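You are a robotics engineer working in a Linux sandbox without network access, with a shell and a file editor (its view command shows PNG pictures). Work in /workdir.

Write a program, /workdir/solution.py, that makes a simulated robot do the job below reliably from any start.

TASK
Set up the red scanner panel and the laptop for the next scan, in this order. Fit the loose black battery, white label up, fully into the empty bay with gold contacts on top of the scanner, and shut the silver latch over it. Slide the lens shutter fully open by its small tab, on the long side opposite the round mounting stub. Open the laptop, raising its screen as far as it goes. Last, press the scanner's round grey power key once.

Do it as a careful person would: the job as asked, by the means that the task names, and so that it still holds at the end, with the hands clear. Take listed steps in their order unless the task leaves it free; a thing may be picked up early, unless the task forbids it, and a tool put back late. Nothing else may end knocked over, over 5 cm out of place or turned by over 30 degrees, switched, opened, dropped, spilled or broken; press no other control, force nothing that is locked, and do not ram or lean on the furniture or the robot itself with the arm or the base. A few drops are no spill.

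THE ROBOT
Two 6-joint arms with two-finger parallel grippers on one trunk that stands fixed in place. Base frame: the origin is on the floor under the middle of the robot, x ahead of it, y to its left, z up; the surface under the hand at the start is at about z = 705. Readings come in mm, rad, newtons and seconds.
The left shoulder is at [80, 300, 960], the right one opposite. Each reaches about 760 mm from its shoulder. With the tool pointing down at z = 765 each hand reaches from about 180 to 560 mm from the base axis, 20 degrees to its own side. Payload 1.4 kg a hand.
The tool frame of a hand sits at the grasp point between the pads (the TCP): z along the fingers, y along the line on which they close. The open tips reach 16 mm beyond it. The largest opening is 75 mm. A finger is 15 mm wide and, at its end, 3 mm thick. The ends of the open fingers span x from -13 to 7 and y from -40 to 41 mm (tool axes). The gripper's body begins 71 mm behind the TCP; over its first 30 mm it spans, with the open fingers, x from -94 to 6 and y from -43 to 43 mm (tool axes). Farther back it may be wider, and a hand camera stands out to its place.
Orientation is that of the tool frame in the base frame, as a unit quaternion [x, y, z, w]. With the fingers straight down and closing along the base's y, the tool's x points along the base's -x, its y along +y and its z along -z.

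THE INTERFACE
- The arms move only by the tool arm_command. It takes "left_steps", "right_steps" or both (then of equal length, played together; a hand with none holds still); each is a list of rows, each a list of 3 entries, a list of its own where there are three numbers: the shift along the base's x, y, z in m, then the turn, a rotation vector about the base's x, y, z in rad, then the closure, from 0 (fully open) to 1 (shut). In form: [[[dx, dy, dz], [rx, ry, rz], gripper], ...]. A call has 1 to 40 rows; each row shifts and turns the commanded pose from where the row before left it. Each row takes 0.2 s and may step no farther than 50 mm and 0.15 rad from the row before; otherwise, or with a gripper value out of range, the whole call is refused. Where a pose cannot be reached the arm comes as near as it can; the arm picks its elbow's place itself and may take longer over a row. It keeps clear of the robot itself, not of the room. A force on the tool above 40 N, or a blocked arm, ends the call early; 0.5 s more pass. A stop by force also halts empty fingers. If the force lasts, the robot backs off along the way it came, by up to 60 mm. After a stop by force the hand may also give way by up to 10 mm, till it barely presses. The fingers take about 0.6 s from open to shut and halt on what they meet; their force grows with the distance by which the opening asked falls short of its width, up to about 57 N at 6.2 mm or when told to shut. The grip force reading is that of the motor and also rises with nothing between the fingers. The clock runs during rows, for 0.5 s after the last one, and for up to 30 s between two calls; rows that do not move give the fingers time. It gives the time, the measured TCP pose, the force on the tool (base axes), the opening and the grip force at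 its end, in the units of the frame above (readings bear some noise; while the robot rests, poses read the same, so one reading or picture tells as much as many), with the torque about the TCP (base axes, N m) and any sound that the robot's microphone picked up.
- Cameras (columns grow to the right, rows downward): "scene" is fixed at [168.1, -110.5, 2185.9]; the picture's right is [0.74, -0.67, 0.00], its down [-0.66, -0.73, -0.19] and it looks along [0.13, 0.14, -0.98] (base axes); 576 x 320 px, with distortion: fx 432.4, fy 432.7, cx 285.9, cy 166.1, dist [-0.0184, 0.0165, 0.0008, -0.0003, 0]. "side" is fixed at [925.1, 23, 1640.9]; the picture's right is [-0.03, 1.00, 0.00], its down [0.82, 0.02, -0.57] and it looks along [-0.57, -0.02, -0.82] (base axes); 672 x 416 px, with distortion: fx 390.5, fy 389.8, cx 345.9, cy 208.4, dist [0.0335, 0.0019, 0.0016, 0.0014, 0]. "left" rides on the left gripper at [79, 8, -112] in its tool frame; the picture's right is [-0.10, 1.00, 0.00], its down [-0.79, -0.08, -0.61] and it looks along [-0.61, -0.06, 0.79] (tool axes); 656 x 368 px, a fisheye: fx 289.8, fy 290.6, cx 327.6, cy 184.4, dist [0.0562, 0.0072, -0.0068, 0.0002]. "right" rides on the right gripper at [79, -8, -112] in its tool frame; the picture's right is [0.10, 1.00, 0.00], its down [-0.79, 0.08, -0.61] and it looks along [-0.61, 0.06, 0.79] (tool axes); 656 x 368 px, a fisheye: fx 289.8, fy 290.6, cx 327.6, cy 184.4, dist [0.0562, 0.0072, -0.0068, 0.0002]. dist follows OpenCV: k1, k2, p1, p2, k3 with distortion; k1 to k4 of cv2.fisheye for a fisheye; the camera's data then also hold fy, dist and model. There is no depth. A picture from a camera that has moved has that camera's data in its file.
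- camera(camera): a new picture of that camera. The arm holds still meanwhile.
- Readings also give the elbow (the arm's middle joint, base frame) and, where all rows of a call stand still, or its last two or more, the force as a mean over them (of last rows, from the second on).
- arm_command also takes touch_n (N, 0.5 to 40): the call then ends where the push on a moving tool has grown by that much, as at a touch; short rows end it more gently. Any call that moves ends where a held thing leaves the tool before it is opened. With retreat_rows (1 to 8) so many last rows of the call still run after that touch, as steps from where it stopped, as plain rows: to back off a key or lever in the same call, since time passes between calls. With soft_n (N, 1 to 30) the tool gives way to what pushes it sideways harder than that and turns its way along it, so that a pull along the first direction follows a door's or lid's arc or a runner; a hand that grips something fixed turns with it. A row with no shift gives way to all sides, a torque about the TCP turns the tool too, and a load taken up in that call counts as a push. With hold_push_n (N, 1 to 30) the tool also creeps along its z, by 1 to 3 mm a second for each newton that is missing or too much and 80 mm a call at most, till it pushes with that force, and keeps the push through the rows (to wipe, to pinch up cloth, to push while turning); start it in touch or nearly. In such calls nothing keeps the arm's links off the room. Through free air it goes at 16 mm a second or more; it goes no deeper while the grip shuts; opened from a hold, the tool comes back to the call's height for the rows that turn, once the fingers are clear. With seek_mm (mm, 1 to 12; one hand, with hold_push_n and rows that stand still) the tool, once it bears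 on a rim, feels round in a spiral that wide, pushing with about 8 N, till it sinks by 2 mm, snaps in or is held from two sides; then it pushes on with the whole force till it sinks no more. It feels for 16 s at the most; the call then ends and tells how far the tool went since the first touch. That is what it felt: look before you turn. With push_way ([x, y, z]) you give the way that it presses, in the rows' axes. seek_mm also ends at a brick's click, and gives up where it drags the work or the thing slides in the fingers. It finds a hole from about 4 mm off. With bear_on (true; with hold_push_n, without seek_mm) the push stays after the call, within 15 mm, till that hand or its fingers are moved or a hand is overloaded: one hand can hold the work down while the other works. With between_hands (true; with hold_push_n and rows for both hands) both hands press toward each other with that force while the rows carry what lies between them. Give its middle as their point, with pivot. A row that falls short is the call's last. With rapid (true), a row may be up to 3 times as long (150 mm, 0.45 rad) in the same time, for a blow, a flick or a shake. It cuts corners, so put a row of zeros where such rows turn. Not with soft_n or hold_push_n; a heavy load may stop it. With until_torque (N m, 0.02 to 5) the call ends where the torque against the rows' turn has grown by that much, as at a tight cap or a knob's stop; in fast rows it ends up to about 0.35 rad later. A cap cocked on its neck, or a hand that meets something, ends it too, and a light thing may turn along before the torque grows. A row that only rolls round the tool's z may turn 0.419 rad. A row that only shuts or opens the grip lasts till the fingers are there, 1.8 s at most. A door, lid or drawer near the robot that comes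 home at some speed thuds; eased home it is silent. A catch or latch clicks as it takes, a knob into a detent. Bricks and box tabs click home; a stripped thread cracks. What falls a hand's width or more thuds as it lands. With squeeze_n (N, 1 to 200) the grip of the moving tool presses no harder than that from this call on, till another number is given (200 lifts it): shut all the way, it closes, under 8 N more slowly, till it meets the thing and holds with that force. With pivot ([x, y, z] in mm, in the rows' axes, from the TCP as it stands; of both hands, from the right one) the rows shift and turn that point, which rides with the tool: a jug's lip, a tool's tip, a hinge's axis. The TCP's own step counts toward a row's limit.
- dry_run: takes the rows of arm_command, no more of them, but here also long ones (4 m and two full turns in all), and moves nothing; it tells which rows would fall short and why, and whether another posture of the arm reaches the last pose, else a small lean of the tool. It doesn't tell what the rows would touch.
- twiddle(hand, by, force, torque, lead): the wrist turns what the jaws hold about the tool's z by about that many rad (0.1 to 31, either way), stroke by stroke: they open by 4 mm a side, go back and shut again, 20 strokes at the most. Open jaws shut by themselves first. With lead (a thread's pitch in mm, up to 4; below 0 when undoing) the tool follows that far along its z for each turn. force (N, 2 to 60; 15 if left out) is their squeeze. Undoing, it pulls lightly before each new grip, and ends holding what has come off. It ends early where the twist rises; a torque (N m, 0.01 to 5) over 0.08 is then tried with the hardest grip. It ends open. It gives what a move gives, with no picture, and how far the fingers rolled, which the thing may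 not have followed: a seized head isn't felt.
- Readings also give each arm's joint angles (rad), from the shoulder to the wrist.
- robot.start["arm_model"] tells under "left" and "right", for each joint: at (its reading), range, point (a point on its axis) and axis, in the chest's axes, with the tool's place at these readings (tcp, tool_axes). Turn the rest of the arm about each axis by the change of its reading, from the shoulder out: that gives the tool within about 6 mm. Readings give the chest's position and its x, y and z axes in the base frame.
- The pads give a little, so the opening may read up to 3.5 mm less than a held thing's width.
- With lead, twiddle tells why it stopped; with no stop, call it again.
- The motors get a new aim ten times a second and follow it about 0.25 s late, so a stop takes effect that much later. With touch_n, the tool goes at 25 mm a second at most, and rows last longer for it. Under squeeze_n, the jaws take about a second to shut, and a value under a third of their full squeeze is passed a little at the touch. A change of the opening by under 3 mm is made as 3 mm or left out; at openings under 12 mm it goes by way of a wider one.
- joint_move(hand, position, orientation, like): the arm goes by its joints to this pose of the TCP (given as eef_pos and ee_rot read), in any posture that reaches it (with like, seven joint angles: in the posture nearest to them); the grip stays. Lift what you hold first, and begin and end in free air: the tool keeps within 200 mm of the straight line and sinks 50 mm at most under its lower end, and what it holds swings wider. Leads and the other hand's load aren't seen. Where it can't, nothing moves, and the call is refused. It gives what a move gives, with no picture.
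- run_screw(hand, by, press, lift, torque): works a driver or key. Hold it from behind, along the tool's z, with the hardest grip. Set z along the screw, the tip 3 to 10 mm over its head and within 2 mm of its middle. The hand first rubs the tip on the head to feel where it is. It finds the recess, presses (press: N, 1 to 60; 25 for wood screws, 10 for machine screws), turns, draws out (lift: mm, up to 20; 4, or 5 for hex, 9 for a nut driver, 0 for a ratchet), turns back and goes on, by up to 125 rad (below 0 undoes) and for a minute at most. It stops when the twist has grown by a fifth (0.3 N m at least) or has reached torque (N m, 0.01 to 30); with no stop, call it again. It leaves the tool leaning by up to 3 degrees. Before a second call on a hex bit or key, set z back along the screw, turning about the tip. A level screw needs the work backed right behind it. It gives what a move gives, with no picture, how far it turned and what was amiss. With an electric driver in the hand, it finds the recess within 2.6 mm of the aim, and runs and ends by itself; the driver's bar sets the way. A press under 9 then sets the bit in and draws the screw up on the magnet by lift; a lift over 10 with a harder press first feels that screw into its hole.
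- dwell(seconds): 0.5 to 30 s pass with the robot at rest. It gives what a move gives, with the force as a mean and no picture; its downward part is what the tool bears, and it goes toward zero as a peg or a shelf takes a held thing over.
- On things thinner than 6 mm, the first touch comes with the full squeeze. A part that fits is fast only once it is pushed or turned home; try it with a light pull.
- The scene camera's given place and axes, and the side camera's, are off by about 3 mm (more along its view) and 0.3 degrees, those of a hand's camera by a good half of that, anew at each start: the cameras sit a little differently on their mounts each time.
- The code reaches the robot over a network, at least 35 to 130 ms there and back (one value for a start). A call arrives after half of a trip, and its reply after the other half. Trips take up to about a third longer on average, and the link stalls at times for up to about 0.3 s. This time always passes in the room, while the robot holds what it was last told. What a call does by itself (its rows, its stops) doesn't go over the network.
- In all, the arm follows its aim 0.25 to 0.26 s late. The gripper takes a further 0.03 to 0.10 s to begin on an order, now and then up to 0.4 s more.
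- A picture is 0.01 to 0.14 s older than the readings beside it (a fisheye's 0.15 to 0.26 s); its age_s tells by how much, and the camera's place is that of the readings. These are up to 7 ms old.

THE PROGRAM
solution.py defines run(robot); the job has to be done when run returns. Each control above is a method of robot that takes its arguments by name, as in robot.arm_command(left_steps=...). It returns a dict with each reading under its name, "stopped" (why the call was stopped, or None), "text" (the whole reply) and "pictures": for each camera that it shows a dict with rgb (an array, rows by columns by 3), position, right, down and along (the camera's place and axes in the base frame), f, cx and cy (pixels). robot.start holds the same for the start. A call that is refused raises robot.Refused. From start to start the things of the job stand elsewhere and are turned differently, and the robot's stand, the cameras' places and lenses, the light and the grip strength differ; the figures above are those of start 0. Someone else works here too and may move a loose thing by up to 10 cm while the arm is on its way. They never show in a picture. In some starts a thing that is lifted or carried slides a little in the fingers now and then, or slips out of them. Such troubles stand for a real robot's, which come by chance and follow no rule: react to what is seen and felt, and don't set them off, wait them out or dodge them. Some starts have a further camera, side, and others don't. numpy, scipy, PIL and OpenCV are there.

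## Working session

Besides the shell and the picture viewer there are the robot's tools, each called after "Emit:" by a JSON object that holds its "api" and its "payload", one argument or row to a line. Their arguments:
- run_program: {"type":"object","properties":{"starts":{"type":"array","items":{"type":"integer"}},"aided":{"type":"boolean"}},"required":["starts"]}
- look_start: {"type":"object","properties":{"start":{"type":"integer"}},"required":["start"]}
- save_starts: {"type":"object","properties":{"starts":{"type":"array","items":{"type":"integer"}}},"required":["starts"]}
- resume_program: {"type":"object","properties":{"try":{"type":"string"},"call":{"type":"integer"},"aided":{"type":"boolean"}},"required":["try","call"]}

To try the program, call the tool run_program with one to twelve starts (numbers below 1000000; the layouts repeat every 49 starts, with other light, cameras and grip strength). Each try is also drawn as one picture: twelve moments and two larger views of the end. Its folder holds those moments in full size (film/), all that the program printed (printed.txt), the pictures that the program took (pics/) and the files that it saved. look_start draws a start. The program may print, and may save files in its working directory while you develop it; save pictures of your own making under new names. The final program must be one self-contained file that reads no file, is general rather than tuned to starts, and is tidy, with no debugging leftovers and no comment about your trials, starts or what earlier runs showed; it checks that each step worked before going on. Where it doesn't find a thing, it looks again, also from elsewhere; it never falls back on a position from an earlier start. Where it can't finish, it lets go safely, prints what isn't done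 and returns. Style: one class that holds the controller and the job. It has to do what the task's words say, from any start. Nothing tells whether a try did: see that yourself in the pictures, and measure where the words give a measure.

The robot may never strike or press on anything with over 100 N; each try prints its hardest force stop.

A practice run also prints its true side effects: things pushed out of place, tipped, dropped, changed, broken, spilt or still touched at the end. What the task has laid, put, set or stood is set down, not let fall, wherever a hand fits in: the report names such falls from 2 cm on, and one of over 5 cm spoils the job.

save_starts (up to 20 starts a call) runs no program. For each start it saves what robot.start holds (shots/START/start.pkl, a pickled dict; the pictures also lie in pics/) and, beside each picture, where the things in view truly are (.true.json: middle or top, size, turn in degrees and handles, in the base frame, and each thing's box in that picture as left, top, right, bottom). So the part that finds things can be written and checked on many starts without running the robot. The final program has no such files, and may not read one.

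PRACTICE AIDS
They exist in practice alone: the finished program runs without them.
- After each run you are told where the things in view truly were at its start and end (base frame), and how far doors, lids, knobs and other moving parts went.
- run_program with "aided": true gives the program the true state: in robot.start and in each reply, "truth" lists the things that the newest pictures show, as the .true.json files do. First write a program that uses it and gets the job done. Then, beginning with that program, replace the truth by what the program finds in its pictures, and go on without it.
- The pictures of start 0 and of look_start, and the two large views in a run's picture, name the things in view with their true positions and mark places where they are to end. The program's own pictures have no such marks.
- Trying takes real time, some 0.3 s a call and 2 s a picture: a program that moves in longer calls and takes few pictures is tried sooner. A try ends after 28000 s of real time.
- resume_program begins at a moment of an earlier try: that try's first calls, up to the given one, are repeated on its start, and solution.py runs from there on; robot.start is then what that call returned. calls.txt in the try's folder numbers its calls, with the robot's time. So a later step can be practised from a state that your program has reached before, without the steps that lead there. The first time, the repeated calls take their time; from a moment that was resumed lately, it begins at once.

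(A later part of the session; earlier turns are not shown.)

View /workdir/v/a.png

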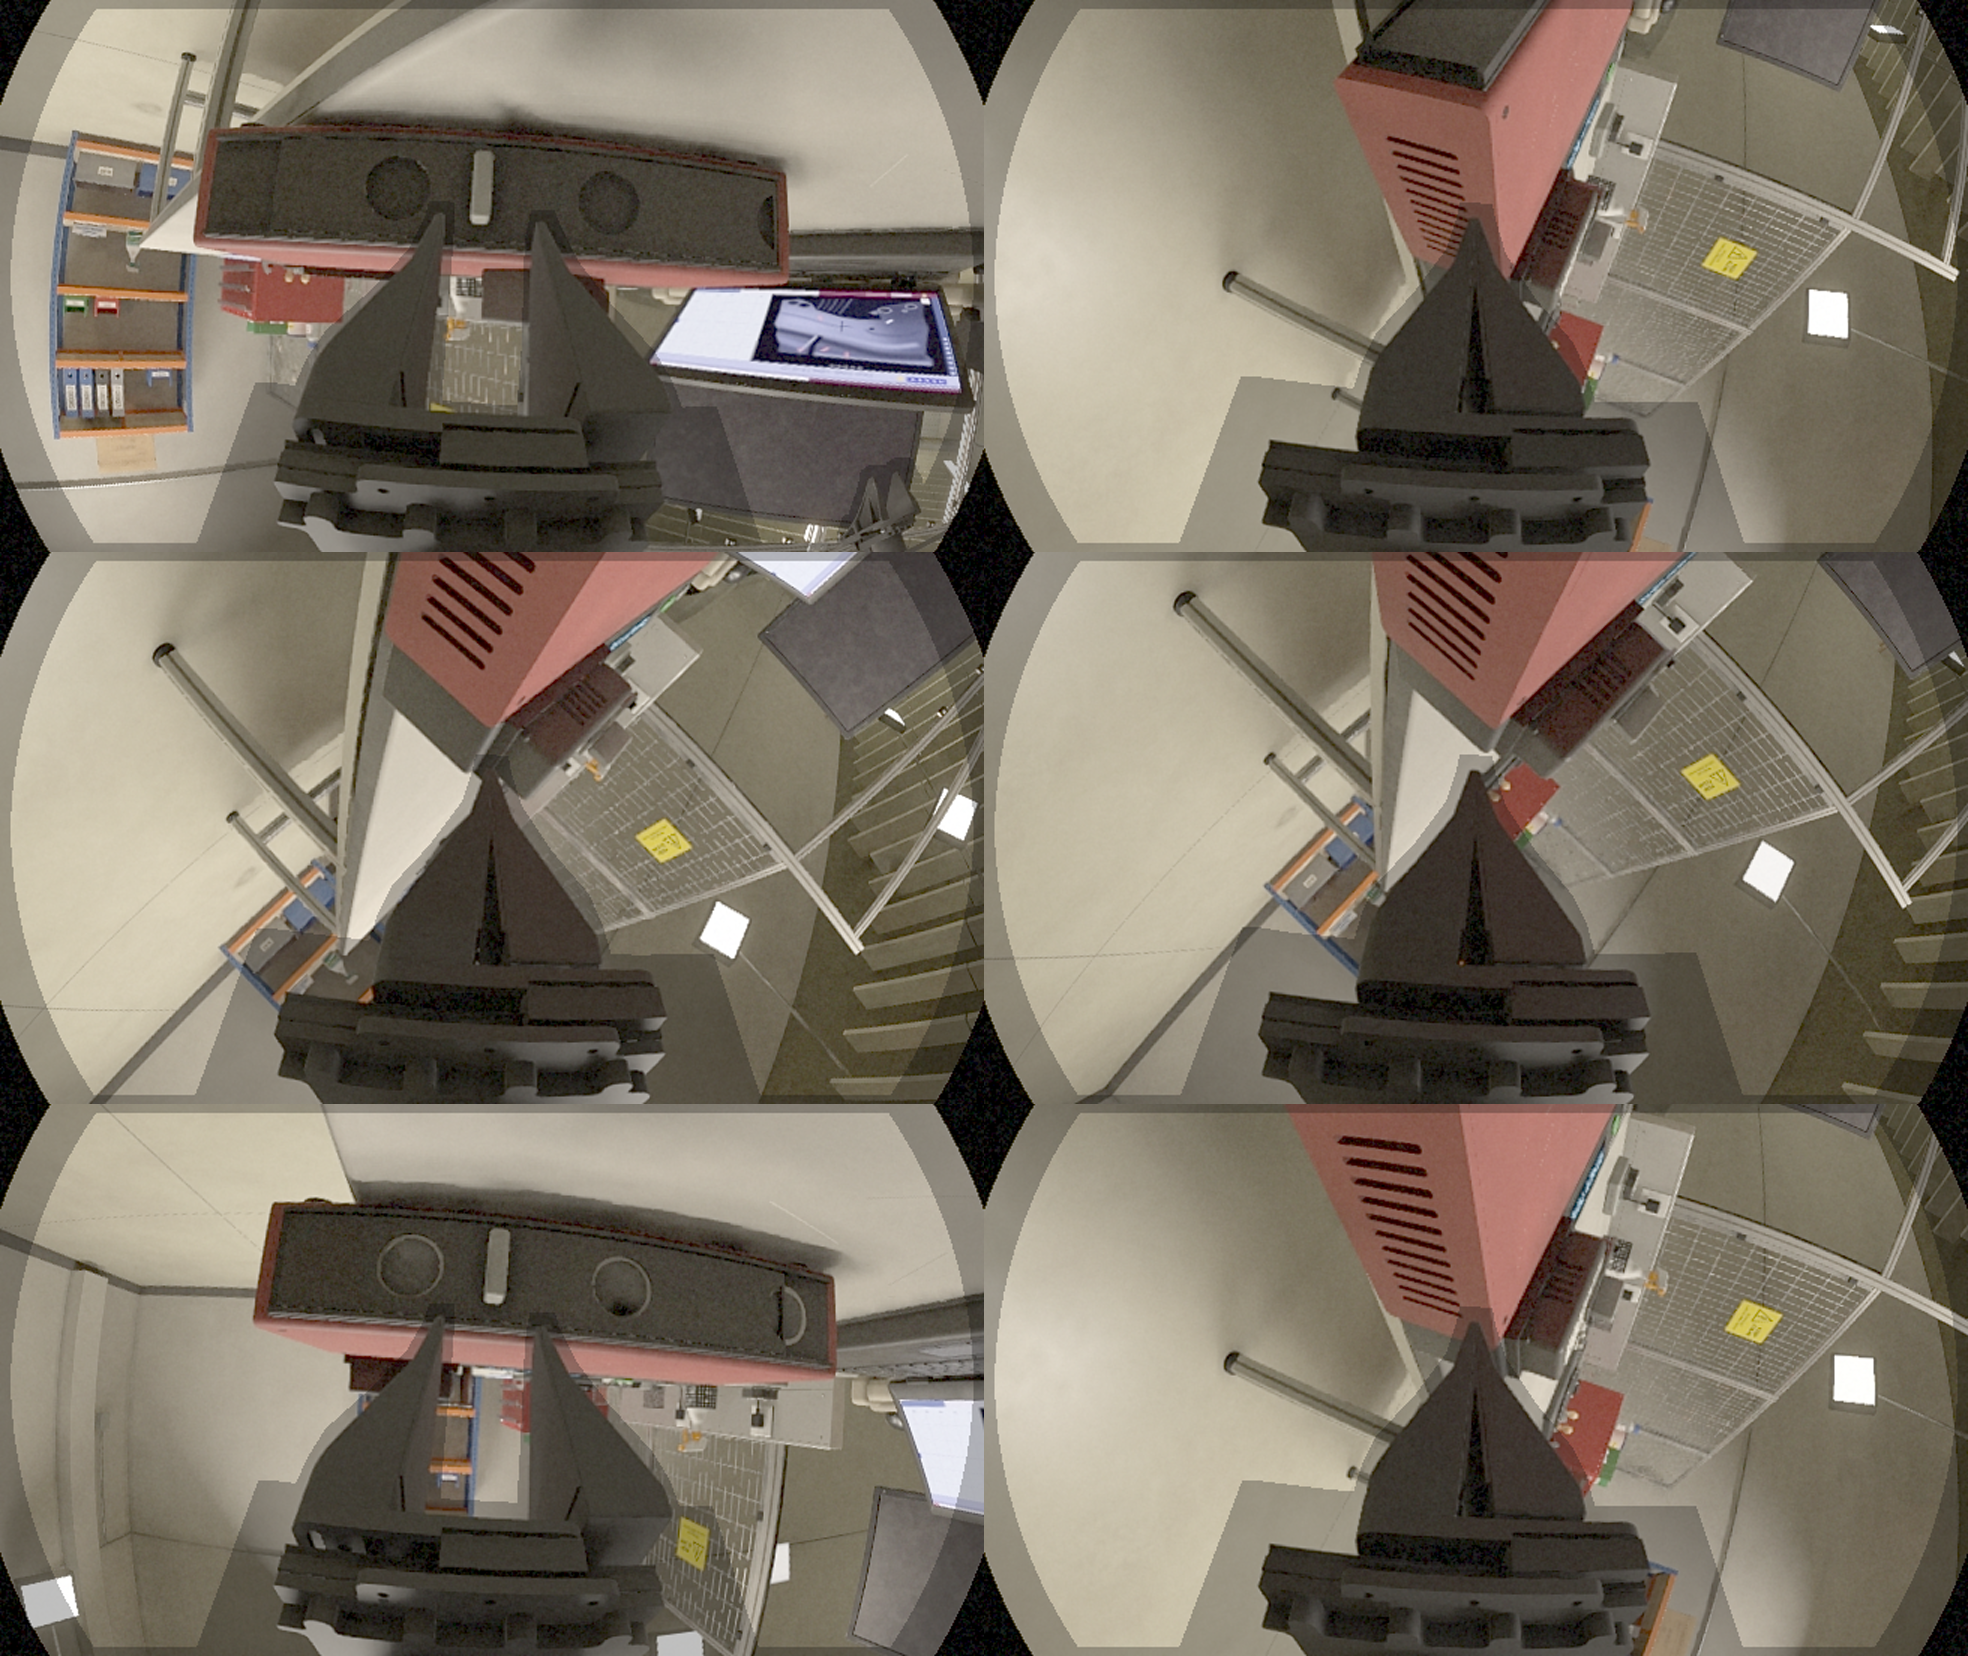

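```bash
cd /workdir && W=170 tools/lg 049_start323 049_start327 049_start299 049_start341 049_start330 049_start312| cut -c1-380; tools/pr 049_start323 200 | grep -A8 "^key 16"; grep -n " 32[01]\.[0-9] s" runs/049_start328/calls.txt
```

```text
/workdir/runs/049_start323; pick label right pitch -30 [ 0 0 28] ;  see 9 right ('scanner',) 0.00 0 False;  see 10 right ('scanner',) 0.00 0 False; 
drag scanner left [142.4 11] load [11.7 -6.7 5.4] to [ 62 -50.8 0 0 0 -18.6] t42;  see 13 left ('scanner',) 0.00 0 False; shutter 0.5 t113; 
dragged [ 61.1 -41.7 0.4 0.2 -0.3 -19.6]; from home [ 61.1 -41.7 0.4 0.2 -0.3 -19.6] t113; pick label right pitch 10 [ 0 0 29] ; 
Mishap: the right hand has met something; pick label right pitch 20 [ 0 0 29] ; pick label right pitch 40 [ 0 0 28] ; DONE fit the battery t250; latch 8 t288; latch 88 t318; DONE shut the latch t318; 
drag scanner right [ 139.1 11.5] load [13.8 5 5.9] to [152.8 81 0 0 0 15.8] t318; shutter 35.0 t392; 
dragged [134.6 72.3 -1.3 -0.1 -0.1 8.7]; from home [212.2 -15.7 -0.7 -0.3 -0.3 -10.5] t392; DONE open the shutter t392;  see 52 side ('laptop',) 0.50 10 False; 
lid 29.4 laptop [480.8 268.9 706.4 -0 0 2.4] t397; 
stroke right [29 84] [-186 -242 -6.1 10.4 -95.4 -148.1] t397;  see 54 side ('laptop',) 0.71 25 False; 
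lid 83.2 laptop [480.6 269 706.3 -0 0 2.4] t441; 
stroke left [ 83 133] [ 0 -242 -7 -49.5 -32.3 -167.6] t441;  see 59 side ('laptop',) 0.68 39 False;  see 62 side ('laptop',) 0.68 38 False;  scan lid False 0.76 32 value 133.0;  see 65 side ('laptop',) 0.63 31 False; 
lid 128.0 laptop [481.1 268.8 705.8 -0 0 2.3] t495; DONE open the laptop t495; display 68 [0.01 0.03 0.12] t511; display 66 [0 0 0.01] t513; display 72 [0.14 0.17 0.31] t532; DONE press the power key t532; 
drag scanner right [142.4 46] load [-10.4 6 0 ] to [-112.2 19.4 0 0 0 40.4] t532;  see 73 right ('scanner',) 0.00 0 False;  !! right 564.7 F 40 N; shutter 35.5 t584; 
dragged [-104.2 19 -1.3 0.3 0.7 40.4]; from home [112.1 21.8 -1.5 -0.4 -0.1 30 ] t584; 
drag scanner left [ 138.3 -136] load [-10 0 0] to [-66.4 22.4 0 0 0 -37.4] t584;  !! left 607.9 F 40 N; shutter 36.0 t636; 
dragged [-83.9 19.7 -0.1 0.1 -0.1 -31 ]; from home [29.2 -3 -1.4 -0.5 -0.3 -1 ] t636; 
All is done.; 

/workdir/runs/049_start327; pick label left pitch -30 [ 0 0 28] ;  see 9 left ('scanner',) 0.00 0 False;  see 9 left ('label',) 0.83 30 False;  see 10 left ('scanner',) 0.00 0 False; pick label left pitch 0 [ 0 0 28] ; DONE fit the battery t72; latch 92 t104; DONE shut the latch t104; 
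Mishap: the left hand has met something;  see 25 side ('scanner',) 0.00 0 False; shutter 34.0 t144; DONE open the shutter t144; 
lid 30.0 laptop [533.8 556.8 704.8 0 -0 -42.2] t149; 
stroke left [ 30 113] [ -62 -242 -7.2 -63.2 -30.1 15.7] t149; 
lid 111.8 laptop [534.1 557.2 704.4 -0 -0 -42.3] t196; 
stroke left [112 133] [-186 -135 -4.3 -11 -5 -176.5] t196;  see 40 side ('laptop',) 0.50 12 False; 
lid 128.1 laptop [534.3 558.4 704.5 -0 -0 -42.5] t224; DONE open the laptop t224; display 72 [0.11 0.14 0.22] t240; DONE press the power key t240; 
All is done.; 

/workdir/runs/049_start299;  see 6 left ('scanner',) 0.00 0 False; pick label left pitch -20 [ 0 0 29] ; pick label right pitch -10 [ 0 0 29] ;  see 17 right ('label',) 0.66 23 False; DONE fit the battery t97; latch 90 t128; DONE shut the latch t128; 
Mishap: the right hand has met something;  see 28 side ('laptop',) 0.70 7 False; shutter 33.0 t171; DONE open the shutter t171;  see 34 side ('laptop',) 0.30 3 False; 
lid 30.5 laptop [678.6 155 705.3 0 -0 -88.2] t176; 
drag laptop left [-180 -217.6] load [ 0 -14.8 5.9] to [ 2.5 -29.9 0 0 0 9.5] t176;  see 35 left ('screen',) 0.00 0 False;  see 38 side ('laptop',) 0.10 1 False; 
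dragged [ 0.8 -29.9 -0.3 0 -0 8.7]; from home [ 0.8 -29.9 -0.3 0 -0 8.7] t217; 
stroke left [ 30 104] [-124 -242 -7.1 -63.2 -27.6 14.3] t217;  see 40 side ('laptop',) 0.00 0 False; 
lid 103.8 laptop [643.9 152.5 704.8 0 -0 -79.3] t264; 
stroke left [104 133] [-186 -110 -4.4 -1.2 -9 -2.3] t264; 
lid 129.5 laptop [644.7 154.6 704.5 0 -0 -79.6] t294; 
drag laptop left [-169.5 -299.9] load [ 4.1 16.5 0 ] to [10 31.3 0 0 0 -7.5] t294; 
dragged [-0 32.1 0.1 0 0 -7.1]; from home [-7.5 2 -0.8 0 0 1.6] t335; DONE open the laptop t335; display 64 [0.13 0.14 0.31] t352; DONE press the power key t352; 
All is done.; 

/workdir/runs/049_start341; pick label right pitch 30 [ 0 -10 29] ;  see 10 right ('scanner',) 0.58 31 False; 
drag scanner right [142.4 11] load [11.7 -6.7 5.4] to [ 90.3 -89.9 0 0 0 -29.8] t42;  see 12 right ('scanner',) 0.00 0 False; shutter 1.0 t115; 
dragged [ 86.1 -76.4 0.5 0.1 0 -31.4]; from home [ 86.1 -76.4 0.5 0.1 0 -31.4] t115; pick label right pitch 10 [ 0 0 29] ;  see 17 right ('label',) 0.69 25 False; pick label right pitch 10 [ 0 0 29] ; pick label right pitch 30 [ 0 10 29] ; DONE fit the battery t213; latch 90 t249; DONE shut the latch t249; 
drag scanner right [ 139.1 12] load [13.8 5 5.9] to [129.3 64.4 0 0 0 13 ] t249; shutter 35.0 t321; 
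dragged [109 59.8 -0.9 -0.1 -0.2 4.8]; from home [210.1 -81.1 1 -0.2 -0.3 -26.8] t321; 
drag scanner right [142.4 46] load [-8.1 8.1 0 ] to [-75.8 39.7 0 0 0 34.8] t321;  see 37 right ('scanner',) 0.00 0 False; shutter 35.5 t366; 
dragged [-71.3 38.2 0.5 0 0 33.7]; from home [163.7 -14.9 1.1 -0.2 -0.2 6.9] t366; DONE open the shutter t366;  see 44 side ('laptop',) 0.00 0 False; 
lid 29.4 laptop [479.7 264.9 704.9 0 -0 2.4] t370; 
stroke left [29 98] [-124 -242 -9.5 90.3 66.2 140.4] t370;  see 47 side ('laptop',) 0.00 0 False; 
lid 95.5 laptop [477.9 266.7 702.3 -0 0 2.5] t438; 
stroke left [ 96 133] [-186 -242 -5.7 -22.3 -20.7 -144.1] t438; 
lid 129.6 laptop [478.1 266.4 702.6 -0 0 2.5] t483; DONE open the laptop t483; display 72 [0.15 0.18 0.32] t502; DONE press the power key t502; 
drag scanner right [142.4 46.5] load [-10.4 6 0 ] to [-111.8 19.2 0 0 0 40.5] t502;  see 59 right ('scanner',) 0.00 0 False; shutter 34.5 t554; 
dragged [-108.8 10.2 -0.8 -0.1 0 41.2]; from home [ 54.5 -18.6 -0.1 -0.3 -0.5 48.4] t554; 
drag scanner right [ 138.3 -136] load [-10.9 2.7 0 ] to [-62.8 35 0 0 0 -30.3] t554; shutter 35.5 t594; 
dragged [-74 20.8 0.3 -0.3 0.2 -26 ]; from home [-10.1 -60.2 -0.3 -0.5 -0.1 22.4] t594; 
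drag scanner left [ 32.3 -176] load [-3.5 13.9 0 ] to [-8.4 44.6 0 0 0 -6.8] t594; 
dragged [-12.7 39.9 0.8 0.3 0 -4.9]; from home [-36.9 -28.2 0.1 -0.2 -0 17.5] t626; 
drag scanner right [142.4 46.5] load [12.9 7.5 6 ] to [17.1 10 0 0 0 0.8] t626;  see 73 right ('scanner',) 0.00 0 False; shutter 34.5 t662; 
dragged [13.7 6.1 -0 -0.1 -0 0.9]; from home [-25.7 -18.3 0.1 -0.3 -0.1 18.4] t662; 
drag scanner right [142.4 45.5] load [12.9 7.5 6 ] to [17.1 10 0 0 0 0.8] t662;  see 78 right ('scanner',) 0.00 0 False; shutter 35.0 t690; 
dragged [13.5 5.5 -0 -0 -0 0.7]; from home [-14.7 -8.8 0 -0.3 -0.1 19.1] t690; 
drag scanner left [ -8.9 -173.6] load [-3 12.1 0 ] to [-3.8 20.2 0 0 0 -6.5] t690;  see 83 left ('scanner',) 0.52 23 False; 
Mishap: the scanner is not where it was seen; 
drag scanner left [ -8.9 -173.6] load [-3 12.1 0 ] to [-2.8 13.4 0 0 0 -4.4] t704; 
dragged [ 0 1.1 0.1 0.1 0.1 -0.1]; from home [-14.4 -8 0.3 -0.3 -0 18.9] t734; 
All is done.; 

/workdir/runs/049_start330; pick label right pitch -30 [ 0 0 28] ;  see 9 right ('scanner',) 0.00 0 False;  see 10 right ('scanner',) 0.00 0 False; DONE fit the battery t52; latch 92 t85; DONE shut the latch t85; 
drag scanner right [142.4 11] load [13.8 5 5.9] to [87.5 39.8 0 0 0 9 ] t85;  see 18 right ('scanner',) 0.00 0 False; shutter 32.0 t152; 
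dragged [79.3 24.3 -0.7 -0.4 -0.3 3.6]; from home [79.3 24.3 -0.7 -0.4 -0.3 3.6] t152; shutter 35.5 t176; DONE open the shutter t176; 
lid 30.2 laptop [376.7 270.5 704.9 -0 0 2.5] t180; 
stroke right [30 99] [-186 -242 -7 -63.5 -25.8 13.3] t180;  see 33 scene ('laptop',) 0.71 34 False; 
lid 98.1 laptop [376.8 270.9 705 -0 0 2.5] t226; 
stroke left [ 98 133] [-124 -242 -5.5 -21.2 -17.5 -144.4] t226; 
lid 126.7 laptop [378.4 272.5 705 -0 0 2.3] t276; 
stroke left [127 133] [-186 -242 -4.1 -8.8 2.1 145 ] t276; 
lid 127.0 laptop [378.5 273 705.1 -0 0 2.3] t297; 
stroke left [127 133] [-186 -242 -4.1 -8.8 1.8 145 ] t297; 
lid 126.8 laptop [377.5 273.6 705.1 -0 0 1.8] t318; 
stroke left [127 133] [-186 -242 -4.1 -9.3 1.9 144.7] t318;  see 54 scene ('laptop',) 0.71 49 False; 
lid 126.6 laptop [377.8 274.4 705.2 -0 0 1.9] t339; 
stroke left [127 133] [-186 -242 -4.1 -9.3 2.2 144.7] t339;  see 59 scene ('laptop',) 0.55 38 False; 
lid 126.6 laptop [377.9 274.8 705.4 -0 0 1.9] t362; 
stroke left [127 133] [-186 -242 -4.1 -9.3 2.2 144.7] t362;  see 64 scene ('laptop',) 0.52 36 False; 
lid 126.5 laptop [377.2 275.1 705.5 -0 0 1.7] t385; 
stroke left [127 133] [-186 -242 -4.2 -9.5 2.2 144.6] t385;  see 69 scene ('laptop',) 0.54 37 False; 
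lid 127.1 laptop [377.3 274.8 705.5 -0 0 1.7] t409; DONE open the laptop t409; display 67 [0.08 0.11 0.19] t425; DONE press the power key t425; 
drag scanner right [142.4 46.5] load [-10.4 6 0 ] to [-35.4 15.2 0 0 0 13.5] t425;  see 73 right ('scanner',) 0.00 0 False; shutter 35.5 t460; 
dragged [-30.5 15.5 -1.7 0.5 1 12.4]; from home [48.8 35.2 -3.7 -0.7 0.3 16.1] t460; 
drag scanner right [ 82.3 176] load [ -3.6 -14.5 0 ] to [ -7.5 -28.8 0 0 0 -1.1] t460; 
dragged [-1 -4.6 0.2 0.2 0.4 -0.2]; from home [49.2 30.9 -3.6 -0.6 0.8 15.9] t488; 
drag scanner right [ 139.2 -136] load [-9 -2.2 0 ] to [-7.4 -1.5 0 0 0 -4.6] t488; shutter 35.0 t514; 
dragged [-6.4 3.5 0.6 0 0 -2.9]; from home [42.3 32.5 -3.1 -0.6 0.7 13 ] t514; 
drag scanner right [141.6 46] load [-10.4 6 0 ] to [-11.4 6 0 0 0 4.5] t514; shutter 35.5 t542; 
dragged [-9.7 5.3 0.3 0.1 -0.3 4.1]; from home [31.4 35.3 -3.3 -0.7 0.9 17 ] t542; 
drag scanner right [ 138.3 -136] load [-9 -2.2 0 ] to [-7.4 -1.5 0 0 0 -4.6] t542; shutter 35.0 t569; 
dragged [-5.4 -1.1 0 -0 0 -2.8]; from home [26.7 32.5 -3.2 -0.8 0.9 14.2] t569; 
drag scanner right [ 82.3 176] load [ -3.6 -14.5 0 ] to [ -7.5 -28.8 0 0 0 -1.1] t569; 
dragged [-1.2 -5.7 -0.1 0.1 0.1 -0.2]; from home [27.1 26.9 -3.4 -0.7 1.1 14 ] t599; 
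drag scanner right [ 138.3 -136] load [-9 -2.2 0 ] to [-7.4 -1.5 0 0 0 -4.6] t599; shutter 35.5 t622; 
dragged [-6.7 3.9 0 0 0 -3 ]; from home [19.9 28.9 -3.2 -0.8 1 11 ] t622; 
All is done.; 

/workdir/runs/049_start312; pick label right pitch 30 [ 0 -10 29] ;  see 10 right ('label',) 0.70 23 False;  see 10 right ('label',) 0.55 17 False; 
drag scanner right [141.6 11] load [13.2 -4.8 5.6] to [ 172.5 -143.6 0 0 0 -39.6] t44; shutter 2.0 t132; 
dragged [ 172.6 -131.1 0.4 0 -0.2 -42.6]; from home [ 172.6 -131.1 0.4 0 -0.2 -42.6] t132; pick label right pitch 0 [ 0 0 28] ; pick label right pitch 0 [ 0 0 28] ; DONE fit the battery t196; latch 90 t226; DONE shut the latch t226; shutter 35.5 t253; DONE open the shutter t253; 
lid 30.1 laptop [473.8 268.1 705.7 -0 0 2.8] t259; 
stroke left [30 99] [-124 -242 -9.5 90.9 65.1 140.7] t259; 
lid 97.5 laptop [474.5 268.6 705.6 -0 0 2.6] t324; 
stroke left [ 98 133] [-186 -242 -5.5 -21.6 -18.2 -144.3] t324; 
lid 128.3 laptop [476.3 271.4 705.4 -0 0 2.2] t368; DONE open the laptop t368; display 72 [0.14 0.16 0.31] t389; DONE press the power key t389; 
drag scanner right [142.4 46.5] load [-10.4 6 0 ] to [-111.8 19.2 0 0 0 40.5] t389;  see 51 right ('scanner',) 0.00 0 False; shutter 35.5 t437; 
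dragged [-104 16.4 -0.9 0.2 0.3 40.3]; from home [105 -47.3 -0.3 -0.3 -0.2 -2.3] t437; 
drag scanner right [142.4 46.5] load [-10.4 6 0 ] to [-79.8 22 0 0 0 29.2] t437;  see 56 right ('scanner',) 0.00 0 False; shutter 35.5 t474; 
dragged [-76.8 10.6 -0.1 -0.1 0.1 29.6]; from home [ 28.6 -33.7 -0.8 -0.5 -0 27.3] t474; 
drag scanner left [ -17.5 -175.9] load [-3 12.1 0 ] to [ -5.1 33.9 0 0 0 -10.9] t474; 
dragged [-8.4 30.8 0.1 0 -0 -6.3]; from home [ 6.5 -9.6 -1.1 -0.6 -0.1 20.9] t508; 
drag scanner right [ 138.3 -136] load [-10.9 2.7 0 ] to [-21.2 7.2 0 0 0 -9.3] t508; shutter 36.0 t546; 
dragged [-23.7 -0.1 0.1 0.1 -0 -8.4]; from home [-15.6 -18.3 -1.1 -0.5 0.1 12.5] t546; 
All is done.; 
key 16 l t505 err [-2.7  0.8  8.8] [0.1 0.1 0.1] F [-6.0, 2.9, -1.6] w 0.0 37.3
  HEARD 507.0 click
key l t507 err [-0.3  1.9  0. ] [0.7 0.4 0. ] F [-0.6, 0.9, 7.6] w 0.0 37.4
key l t508 err [-45.8  24.3  61.5] [4.8 7.8 0. ] F [-0.1, 0.5, -0.8] w 0.0 37.2
  see 68 left ('scanner',) 1.00 33 True
display 68 [0.01 0.03 0.12] t511
  see 69 left ('scanner',) 1.00 34 True
display 66 [0.   0.   0.01] t513
  see 70 left ('scanner',) 0.95 42 True
--
key 16 l t526 err [ 0.6 -0.7 13.1] [-0.1 -0.2 -0.1] F [0.3, -0.1, 0.8] w 0.0 36.9
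  HEARD 528.2 click
key l t528 err [-2.4  0.1 -0.9] [0.2 1.  0.3] F [3.2, -3.0, 9.6] w 0.0 37.1
key l t530 err [-54.7  28.5  51.3] [4.4 9.4 0.7] F [-0.3, 1.3, -0.7] w 0.0 36.7
  see 72 left ('scanner',) 0.94 68 True
display 72 [0.14 0.17 0.31] t532
DONE press the power key t532
drag scanner right hold [142.4  46.   48.  155.9  -0.  -90. ] load [-10.4   6.    0. ] to [-112.2   19.4    0.     0.     0.    40.4] t532
  see 73 right ('scanner',) 0.00 0 False
226:226 320.0 s arm_command
227:227 320.1 s camera
```

```bash
cd /workdir; wc -l src/*.py; cat src/10_geometry.py
```

```text
   342 src/10_geometry.py
   198 src/20_vision.py
   313 src/30_filter.py
   247 src/40_motion.py
   110 src/50_find.py
   287 src/60_battery.py
   134 src/70_controls.py
    94 src/75_laptop.py
   164 src/80_drag.py
    50 src/90_job.py
  1939 total
"""Sets up the scanner panel and the laptop: battery, latch, shutter, lid, power key.

Lengths are in mm, angles in rad, poses are 4 x 4 frames in the robot's base frame. One
Kalman filter holds the places of the things and the errors of the arms and cameras; each
picture corrects it by a fit of the things' edges. Moves are chosen from many candidates
by reach and clearance, and each step is checked in a picture before the next begins.
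"""
from contextlib import contextmanager

import cv2
import numpy as np
from scipy.interpolate import interp1d
from scipy.sparse.csgraph import dijkstra
from scipy.spatial.transform import Rotation

DEG = np.pi / 180
TABLE = 705.0
SIDE = {'left': 1, 'right': -1}
OTHER = {'left': 'right', 'right': 'left'}


# ------------------------------------------------------------------------------ frames

def shift(x=0.0, y=0.0, z=0.0):
    """Frames moved by x, y and z, which may be arrays."""
    frames = np.zeros(np.broadcast(x, y, z).shape + (4, 4)) + np.eye(4)
    frames[..., 0, 3], frames[..., 1, 3], frames[..., 2, 3] = x, y, z
    return frames


def at(points):
    """Frames moved to the points."""
    return shift(*np.moveaxis(np.asarray(points, float), -1, 0))


def turn(axis, angle):
    """Frames turned about the axis 'x', 'y' or 'z'."""
    a, b = {'x': (1, 2), 'y': (2, 0), 'z': (0, 1)}[axis]
    frames = np.zeros(np.shape(angle) + (4, 4)) + np.eye(4)
    frames[..., a, a] = frames[..., b, b] = np.cos(angle)
    frames[..., b, a] = np.sin(angle)
    frames[..., a, b] = -np.sin(angle)
    return frames


def twist(six):
    """Frames from a shift and three angles."""
    six = np.asarray(six, float)
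    return at(six[..., :3]) @ turn('z', six[..., 5]) @ turn('y', six[..., 4]) @ turn('x', six[..., 3])


def inverse(frames):
    return np.linalg.inv(frames)


def carry(frames, points):
    """Points of a frame, seen from outside it."""
    points = np.asarray(points, float)
    if points.ndim == 1:
        return frames[..., :3, :3] @ points + frames[..., :3, 3]
    return points @ np.swapaxes(frames[..., :3, :3], -1, -2) + frames[..., None, :3, 3]


def rotation_between(start, end):
    """The rotation vector, in base axes, that turns one frame into another."""
    return Rotation.from_matrix(end[:3, :3] @ start[:3, :3].T).as_rotvec()


def heading(frame):
    return np.arctan2(frame[..., 1, 0], frame[..., 0, 0])


def wrap(angle):
    return (angle + np.pi) % (2 * np.pi) - np.pi


def norm(vectors):
    return np.linalg.norm(vectors, axis=-1)


def unit(vectors):
    return vectors / (norm(vectors)[..., None] + 1e-12)


def box_distance(points, low, high):
    beyond = np.maximum(np.maximum(low - points, points - high), 0)
    return np.sqrt(np.einsum('...i,...i', beyond, beyond))


def box_rim(low, high):
    """Points round the upper rim of a box."""
    share = np.linspace(0, 1, int(max(np.subtract(high, low)) / 25) + 3)
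    x, y = np.concatenate([grid(share, (0, 1)), grid((0, 1), share)], 1)
    return low + np.column_stack([x, y, np.full(len(x), 0.95)]) * np.subtract(high, low)


def grid(*axes):
    """All combinations of the axes' values, one flat array for each axis."""
    return [a.ravel() for a in np.meshgrid(*axes, indexing='ij')]


# --------------------------------------------------------------------------------- arm

LOWER = np.array([-2.583, -1.536, 0.035, -1.536, 0.035, -2.059])
UPPER = np.array([3.019, 2.059, 3.054, 1.536, 3.107, 2.059])
UPPER_ARM, FOREARM, WRIST, ELBOW_BEND = 264.0, 252.2, 73.8, 0.2403
PARK = np.array([-0.75, -0.55, 2.0, 0.92, np.pi / 2, 0.0])
SLACK = np.array([0.2, 0.7, 0.28, 0.3, 0.3, 0.27]) * DEG    # how far friction holds a joint behind its aim
STIFFNESS = np.array([80, 80, 80, 10, 10, 10]) * 1000.0       # N mm per rad
MOST_GIVE = 110.0    # how far the aim may run ahead of a tool that pushes
JOINT_LEVER = np.array([450, 450, 350, 200, 200, 100])
TOOL = shift(44.0, 0.0, 166.3)
DOWN = turn('y', np.pi)
TIP = shift(0.0, 0.0, 16.0)
OPEN = 75.0
CAMERA = shift(79, 0, -112) @ turn('y', -0.657) @ turn('z', np.pi / 2)
# A finger's outline: height along the tool, its back edge and its thickness.
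FINGER = np.array([[16, -5, 3], [6, -13, 3.5], [-12, -28, 6.5], [-31, -47, 13.5],
                   [-46, -67, 21], [-55, -93, 23], [-72, -93, 24]])


def arm_frames(hand, q):
    """The frames of shoulder, elbow, wrist, hand and tool at the joint angles q."""
    s, q = SIDE[hand], np.moveaxis(np.asarray(q, float), -1, 0)
    shoulder = shift(60, 300 * s, 960) @ turn('z', -s * q[0]) @ shift(20) @ turn('y', q[1])
    elbow = shoulder @ shift(z=UPPER_ARM) @ turn('y', q[2] - ELBOW_BEND)
    wrist = elbow @ shift(z=FOREARM) @ turn('y', q[3] + ELBOW_BEND)
    palm = wrist @ shift(z=WRIST) @ turn('x', -s * (q[4] - np.pi / 2)) @ turn('z', -s * q[5])
    return shoulder, elbow, wrist, palm, palm @ TOOL


def forward(hand, q):
    return arm_frames(hand, q)[-1]


def backward(hand, poses):
    """The joint angles for tool poses; NaN where the arm is too short."""
    s = SIDE[hand]
    palm = shift(-60, -300 * s, -960) @ poses @ inverse(TOOL)
    swing = np.arctan2(palm[..., 1, 3], palm[..., 0, 3])
    palm = turn('z', -swing) @ palm
    pitch = np.arctan2(palm[..., 0, 2], palm[..., 2, 2]) % (2 * np.pi)
    yaw = np.arcsin(np.clip(-palm[..., 1, 2], -1, 1))
    rest = turn('x', -yaw) @ turn('y', -pitch) @ palm
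    roll = np.arctan2(rest[..., 1, 0], rest[..., 0, 0])
    out = palm[..., 0, 3] - 20 - WRIST * np.sin(pitch)
    up = palm[..., 2, 3] - WRIST * np.cos(pitch)
    cosine = (out ** 2 + up ** 2 - UPPER_ARM ** 2 - FOREARM ** 2) / (2 * UPPER_ARM * FOREARM)
    bend = np.arccos(np.where(np.abs(cosine) < 1.05, np.clip(cosine, -1, 1), np.nan))
    lift = np.arctan2(out, up) - np.arctan2(FOREARM * np.sin(bend), UPPER_ARM + FOREARM * np.cos(bend))
    return np.stack([-s * swing, lift, bend + ELBOW_BEND, pitch - lift - bend - ELBOW_BEND,
                     np.pi / 2 - s * yaw, -s * roll], -1)


def tip_slopes(hand, q):
    """How far the fingertips move for each joint's turn, in mm per rad."""
    tips = carry(forward(hand, q[..., None, :] + 1e-4 * np.eye(7, 6)), TIP[:3, 3])
    return (tips[..., :6, :] - tips[..., 6:, :]) / 1e-4


def softness(hand, q, ways):
    """How far the fingertips give under a force in the ways, in mm per N."""
    return (tip_slopes(hand, q) @ ways[..., None])[..., 0] ** 2 @ (1 / STIFFNESS)


def spaced(hand, corners, pace):
    """Joint angles along the corners, so far apart that the tool steps by pace mm at most."""
    corners = np.vstack([corners[0], np.clip(corners[1:], LOWER + 0.01, UPPER - 0.01)])
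    corners[:, 2] = np.maximum(corners[:, 2], ELBOW_BEND + 0.06)
    fine = np.vstack([np.linspace(a, b, 12, endpoint=False) for a, b in zip(corners, corners[1:])] + [corners[-1]])
    poses = forward(hand, fine)
    angles = Rotation.from_matrix(poses[1:, :3, :3] @ poses[:-1, :3, :3].transpose(0, 2, 1)).magnitude()
    effort = np.maximum(norm(np.diff(poses[:, :3, 3], axis=0)) / pace, angles / min(0.12, pace / 150))
    effort = np.concatenate([[0], np.cumsum(effort + 1e-9)])
    return interp1d(effort, fine, axis=0)(np.linspace(0, effort[-1], int(np.ceil(effort[-1])) + 1))


def finger_balls(width):
    """Balls (x, y, z, radius) in the tool frame that fill both fingers, those of the tips first."""
    balls = []
    for z in (14.5, 9, 2, -6, -14, -24, -36, -50, -62):
        back, thick = (np.interp(-z, -FINGER[:, 0], FINGER[:, k]) for k in (1, 2))
        r = thick / 2
        for x in np.linspace(6.5 - r, back + r, 3 if z > 0 else 5):
            balls += [[x, side * (width / 2 + r), z, r] for side in (1, -1)]
    return np.array(balls)


TIP_BALLS = finger_balls(0)[:18]
# The gripper's body, its motor and, last, the camera on its stalk.
HAND_BALLS = np.array([[x, y, -86, 15] for x in (-79, -56, -32, -9) for y in (-28, 0, 28)]
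                      + [[-44, 0, -122, 36], [-44, 0, -166, 38], [20, 0, -132, 12], [50, 0, -128, 12],
                         [86, 0, -120, 22]], float)


# Balls (x, y, z, radius) in the upper arm, the cranked forearm and the wrist, whose motor stands out.
LINK_BALLS = [np.array(balls, float) for balls in (
    [[0, 0, 90, 38], [0, 0, 150, 38], [0, 0, 210, 42], [0, 0, 264, 50]],
    [[-60, 0, 20, 38], [-44, 0, 80, 36], [-30, 0, 135, 36], [-15, 0, 195, 36], [0, 0, 252, 40]],
    [[0, 0, 37, 34], [-52, 0, 68, 37], [-78, 0, 68, 38]])]
LINK_RADII = np.vstack(LINK_BALLS)[:, 3]


def link_centres(frames):
    return np.concatenate([carry(frame, balls[:, :3]) for frame, balls in zip(frames, LINK_BALLS)], -2)


def leaning(leans, spin_step=15):
    """Tool orientations that lean from straight down by the given degrees."""
    rows = [(lean, way, spin) for lean in leans for way in range(0, 360, 20 if lean else 360)
            for spin in range(0, 360, spin_step)]
    lean, way, spin = np.array(rows).T * DEG
    return turn('z', way) @ turn('y', -lean) @ turn('z', spin) @ DOWN


def angle_between(a, b):
    return np.arccos(np.clip((unit(a) * unit(b)).sum(-1), -1, 1))


def tip_lead(turns, ways):
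    """How far the shut fingers reach beyond the middle of their tips, by orientation and way."""
    return (carry(turns, TIP_BALLS[:, :3] - TIP[:3, 3]) @ np.transpose(ways) + TIP_BALLS[:, 3:]).max(-2)


def touching(points, ways, turns):
    """Poses of the shut hand, by orientation and point, whose tips bear on each point in its way."""
    return at(points - tip_lead(turns, ways)[..., None] * ways) @ turns[:, None] @ inverse(TIP)


def pinching(frame, pitches, depth):
    """Tool poses that close along the frame's y from above, with the tips depth below its origin."""
    flip, pitch = grid((0, np.pi), np.array(pitches) * DEG)
    height = 16 * np.cos(pitch) + np.where(pitch > 0, 6.5, -5) * np.sin(pitch) - depth
    return frame @ shift(z=height) @ turn('z', flip) @ turn('y', -pitch) @ DOWN


# ------------------------------------------------------------------------------ things

# Each part is a box (part, frame that it rides on, low corner, high corner).
PARTS = [
    ('table', 'room', (-2000, -2000, 0), (2000, 2000, TABLE)),
    ('trunk', 'room', (-78, -430, 800), (163, 430, 862)),
    ('trunk', 'room', (-70, -30, 862), (-10, 30, 1400)),
    ('trunk', 'room', (20, 260, 862), (110, 340, 990)),
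    ('trunk', 'room', (20, -340, 862), (110, -260, 990)),
    ('scanner', 'scanner', (-22, -160, 0), (123, 160, 71)),
    ('strip', 'scanner', (-68, -157, 0), (-22, 157, 69)),
    ('rim', 'scanner', (-68, 58, 60), (-22, 150, 75.5)),
    ('stub', 'scanner', (-121, -28, 7), (-68, 28, 63)),
    ('post', 'scanner', (-49, 48, 69), (-40, 57, 106)),
    ('bar', 'latch', (-6, -5.5, 99.5), (54, 5.5, 103.5)),
    ('fin', 'latch', (24, -3, 103), (54, 3, 117)),
    ('tab', 'shutter', (123, 7, 22), (140, 15, 52)),
    ('battery', 'battery', (-19, -42, 0), (19, 42, 30)),
    ('base', 'laptop', (-204, -284, 0), (204, 6, 35)),
    ('plug', 'laptop', (-275, -220, 0), (-204, -185, 35)),
    ('lid', 'lid', (-204, -270, -3.5), (204, -7, 8.5)),
]
BAY = shift(-44.6, 104.3, 69.0)
LATCH_PIVOT = shift(-44.6, 52.6)
POWER_KEY = np.array([-39.6, -122.0, 71.0])
DISPLAY = np.column_stack(grid(np.linspace(-54, -32, 6), np.linspace(-42, 32, 12), [71]))
LABEL = np.column_stack(grid(np.linspace(-11.5, 11.5, 24), np.linspace(-32, 32, 65), [30]))
LATCH_SHUT = 90 * DEG
SHUTTER_TRAVEL = 34.0
HINGE = shift(z=40.0)
RED_TOP = 71.0
LID_STOP = 130 * DEG
LOOKOUTS = np.array([[x, y, TABLE + 30] for x in (300, 540) for y in (0, 280, -280)])
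RIDERS = {'scanner': ('scanner', 'latch', 'shutter'), 'laptop': ('laptop', 'lid'), 'battery': ('battery',)}
MIDDLE = {'scanner': shift(0, 0), 'laptop': shift(-30, -138)}
# The middle of a thing's friction on the table, how widely that friction is spread, and its force.
FOOTING = {'scanner': (shift(25, 0), 122, 15), 'laptop': (shift(0, -130), 180, 21)}


def battery_grasps():
    """Tool poses in the battery's frame, with the fingertips clear of the bay's rim, and how awkward each is."""
    poses = np.concatenate([pinching(shift(0, along, 30) @ turn('z', np.pi / 2), range(-30, 41, 10), 18)
                            for along in (-20, -10, 0, 10, 20)])
    pitch = np.arcsin(-poses[:, 2, 0])
    return poses, 8 * np.abs(pitch + 10 * DEG) + 25 * np.maximum(pitch - 25 * DEG, 0) + 0.25 * np.abs(poses[:, 1, 3])


GRASPS, GRASP_COST = battery_grasps()
ROLLS = {'back': [np.pi], 'flank': [np.pi / 2, -np.pi / 2]}    # what brings the label up, by the face that is up
TABLE_STOPS = (0, 0.15, 0.3, 0.45)    # shares of the way to the laptop at which a tipped battery may be set down
GAPE = 52.0    # the opening round the battery


def is_up(battery):
    """Whether a pose of the battery is on top of the scanner rather than on the table."""
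    return battery[..., 2, 3] > TABLE + 55


def hover_height(battery):
    """How far above its grasp the fingers are clear of the battery and of a scanner beside it."""
    return 50 if is_up(battery) else 75


def rolled(places, angle):
    """The battery's poses after a turn about its long axis."""
    return places @ shift(z=15) @ turn('y', angle) @ shift(z=-15)


def dipped(side, inward, height, tilted):
    """The battery's pose over the bay, by the lower corner on one side that goes in first."""
    corner = np.array([19 * side, -31, 0])
    tilt = turn('x', 4 * DEG * tilted) @ turn('y', 7 * DEG * side * tilted)
    return BAY @ at(corner + [-side * inward, inward, height]) @ tilt @ at(-corner)


def lid_moment(angle):
    """What it takes to raise the lid against its friction and its weight, in N mm."""
    return np.maximum(1400 + 1250 * np.cos(angle), 900)


def lid_ways(angles):
    """The ways to push the lid: square to it, but flatter while it is low, as the arms are soft upward."""
    return turn('x', -np.maximum(angles, 0.7 * angles + 27 * DEG))[:, :3, 2]


def slid(name, point, direction, steps):
    """A thing's poses, seen from the first, as the point is slid 10 mm at a time, and the force that this takes."""
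    centre, radius, friction = FOOTING[name]
    way = turn('z', direction)[:3, 0]
    lever = np.cross(point - centre[:3, 3], way)[2] / radius
    advance = 10 / (1 + lever ** 2)
    half = turn('z', advance * lever / radius / 2)
    step = centre @ half @ at(advance * way) @ half @ inverse(centre)
    return np.array([np.linalg.matrix_power(step, k) for k in range(steps + 1)]), friction / np.hypot(1, lever)


def overhang(start, ends):
    """How much farther out to the side the scanner comes, where the table may end."""
    corners = np.column_stack(grid((-68, 123), (-160, 160), [0]))
    return np.maximum(np.abs(carry(ends, corners)[..., 1]).max(-1) - np.abs(carry(start, corners)[:, 1]).max(), 0)


def displacement(name, start, ends):
    """How far a thing is out of place, as a share of 50 mm or of 30 degrees."""
    change = inverse(start @ MIDDLE[name]) @ ends @ MIDDLE[name]
    return ((norm(change[..., :2, 3]) / 50) ** 4 + (heading(change) / (30 * DEG)) ** 4) ** 0.25
```

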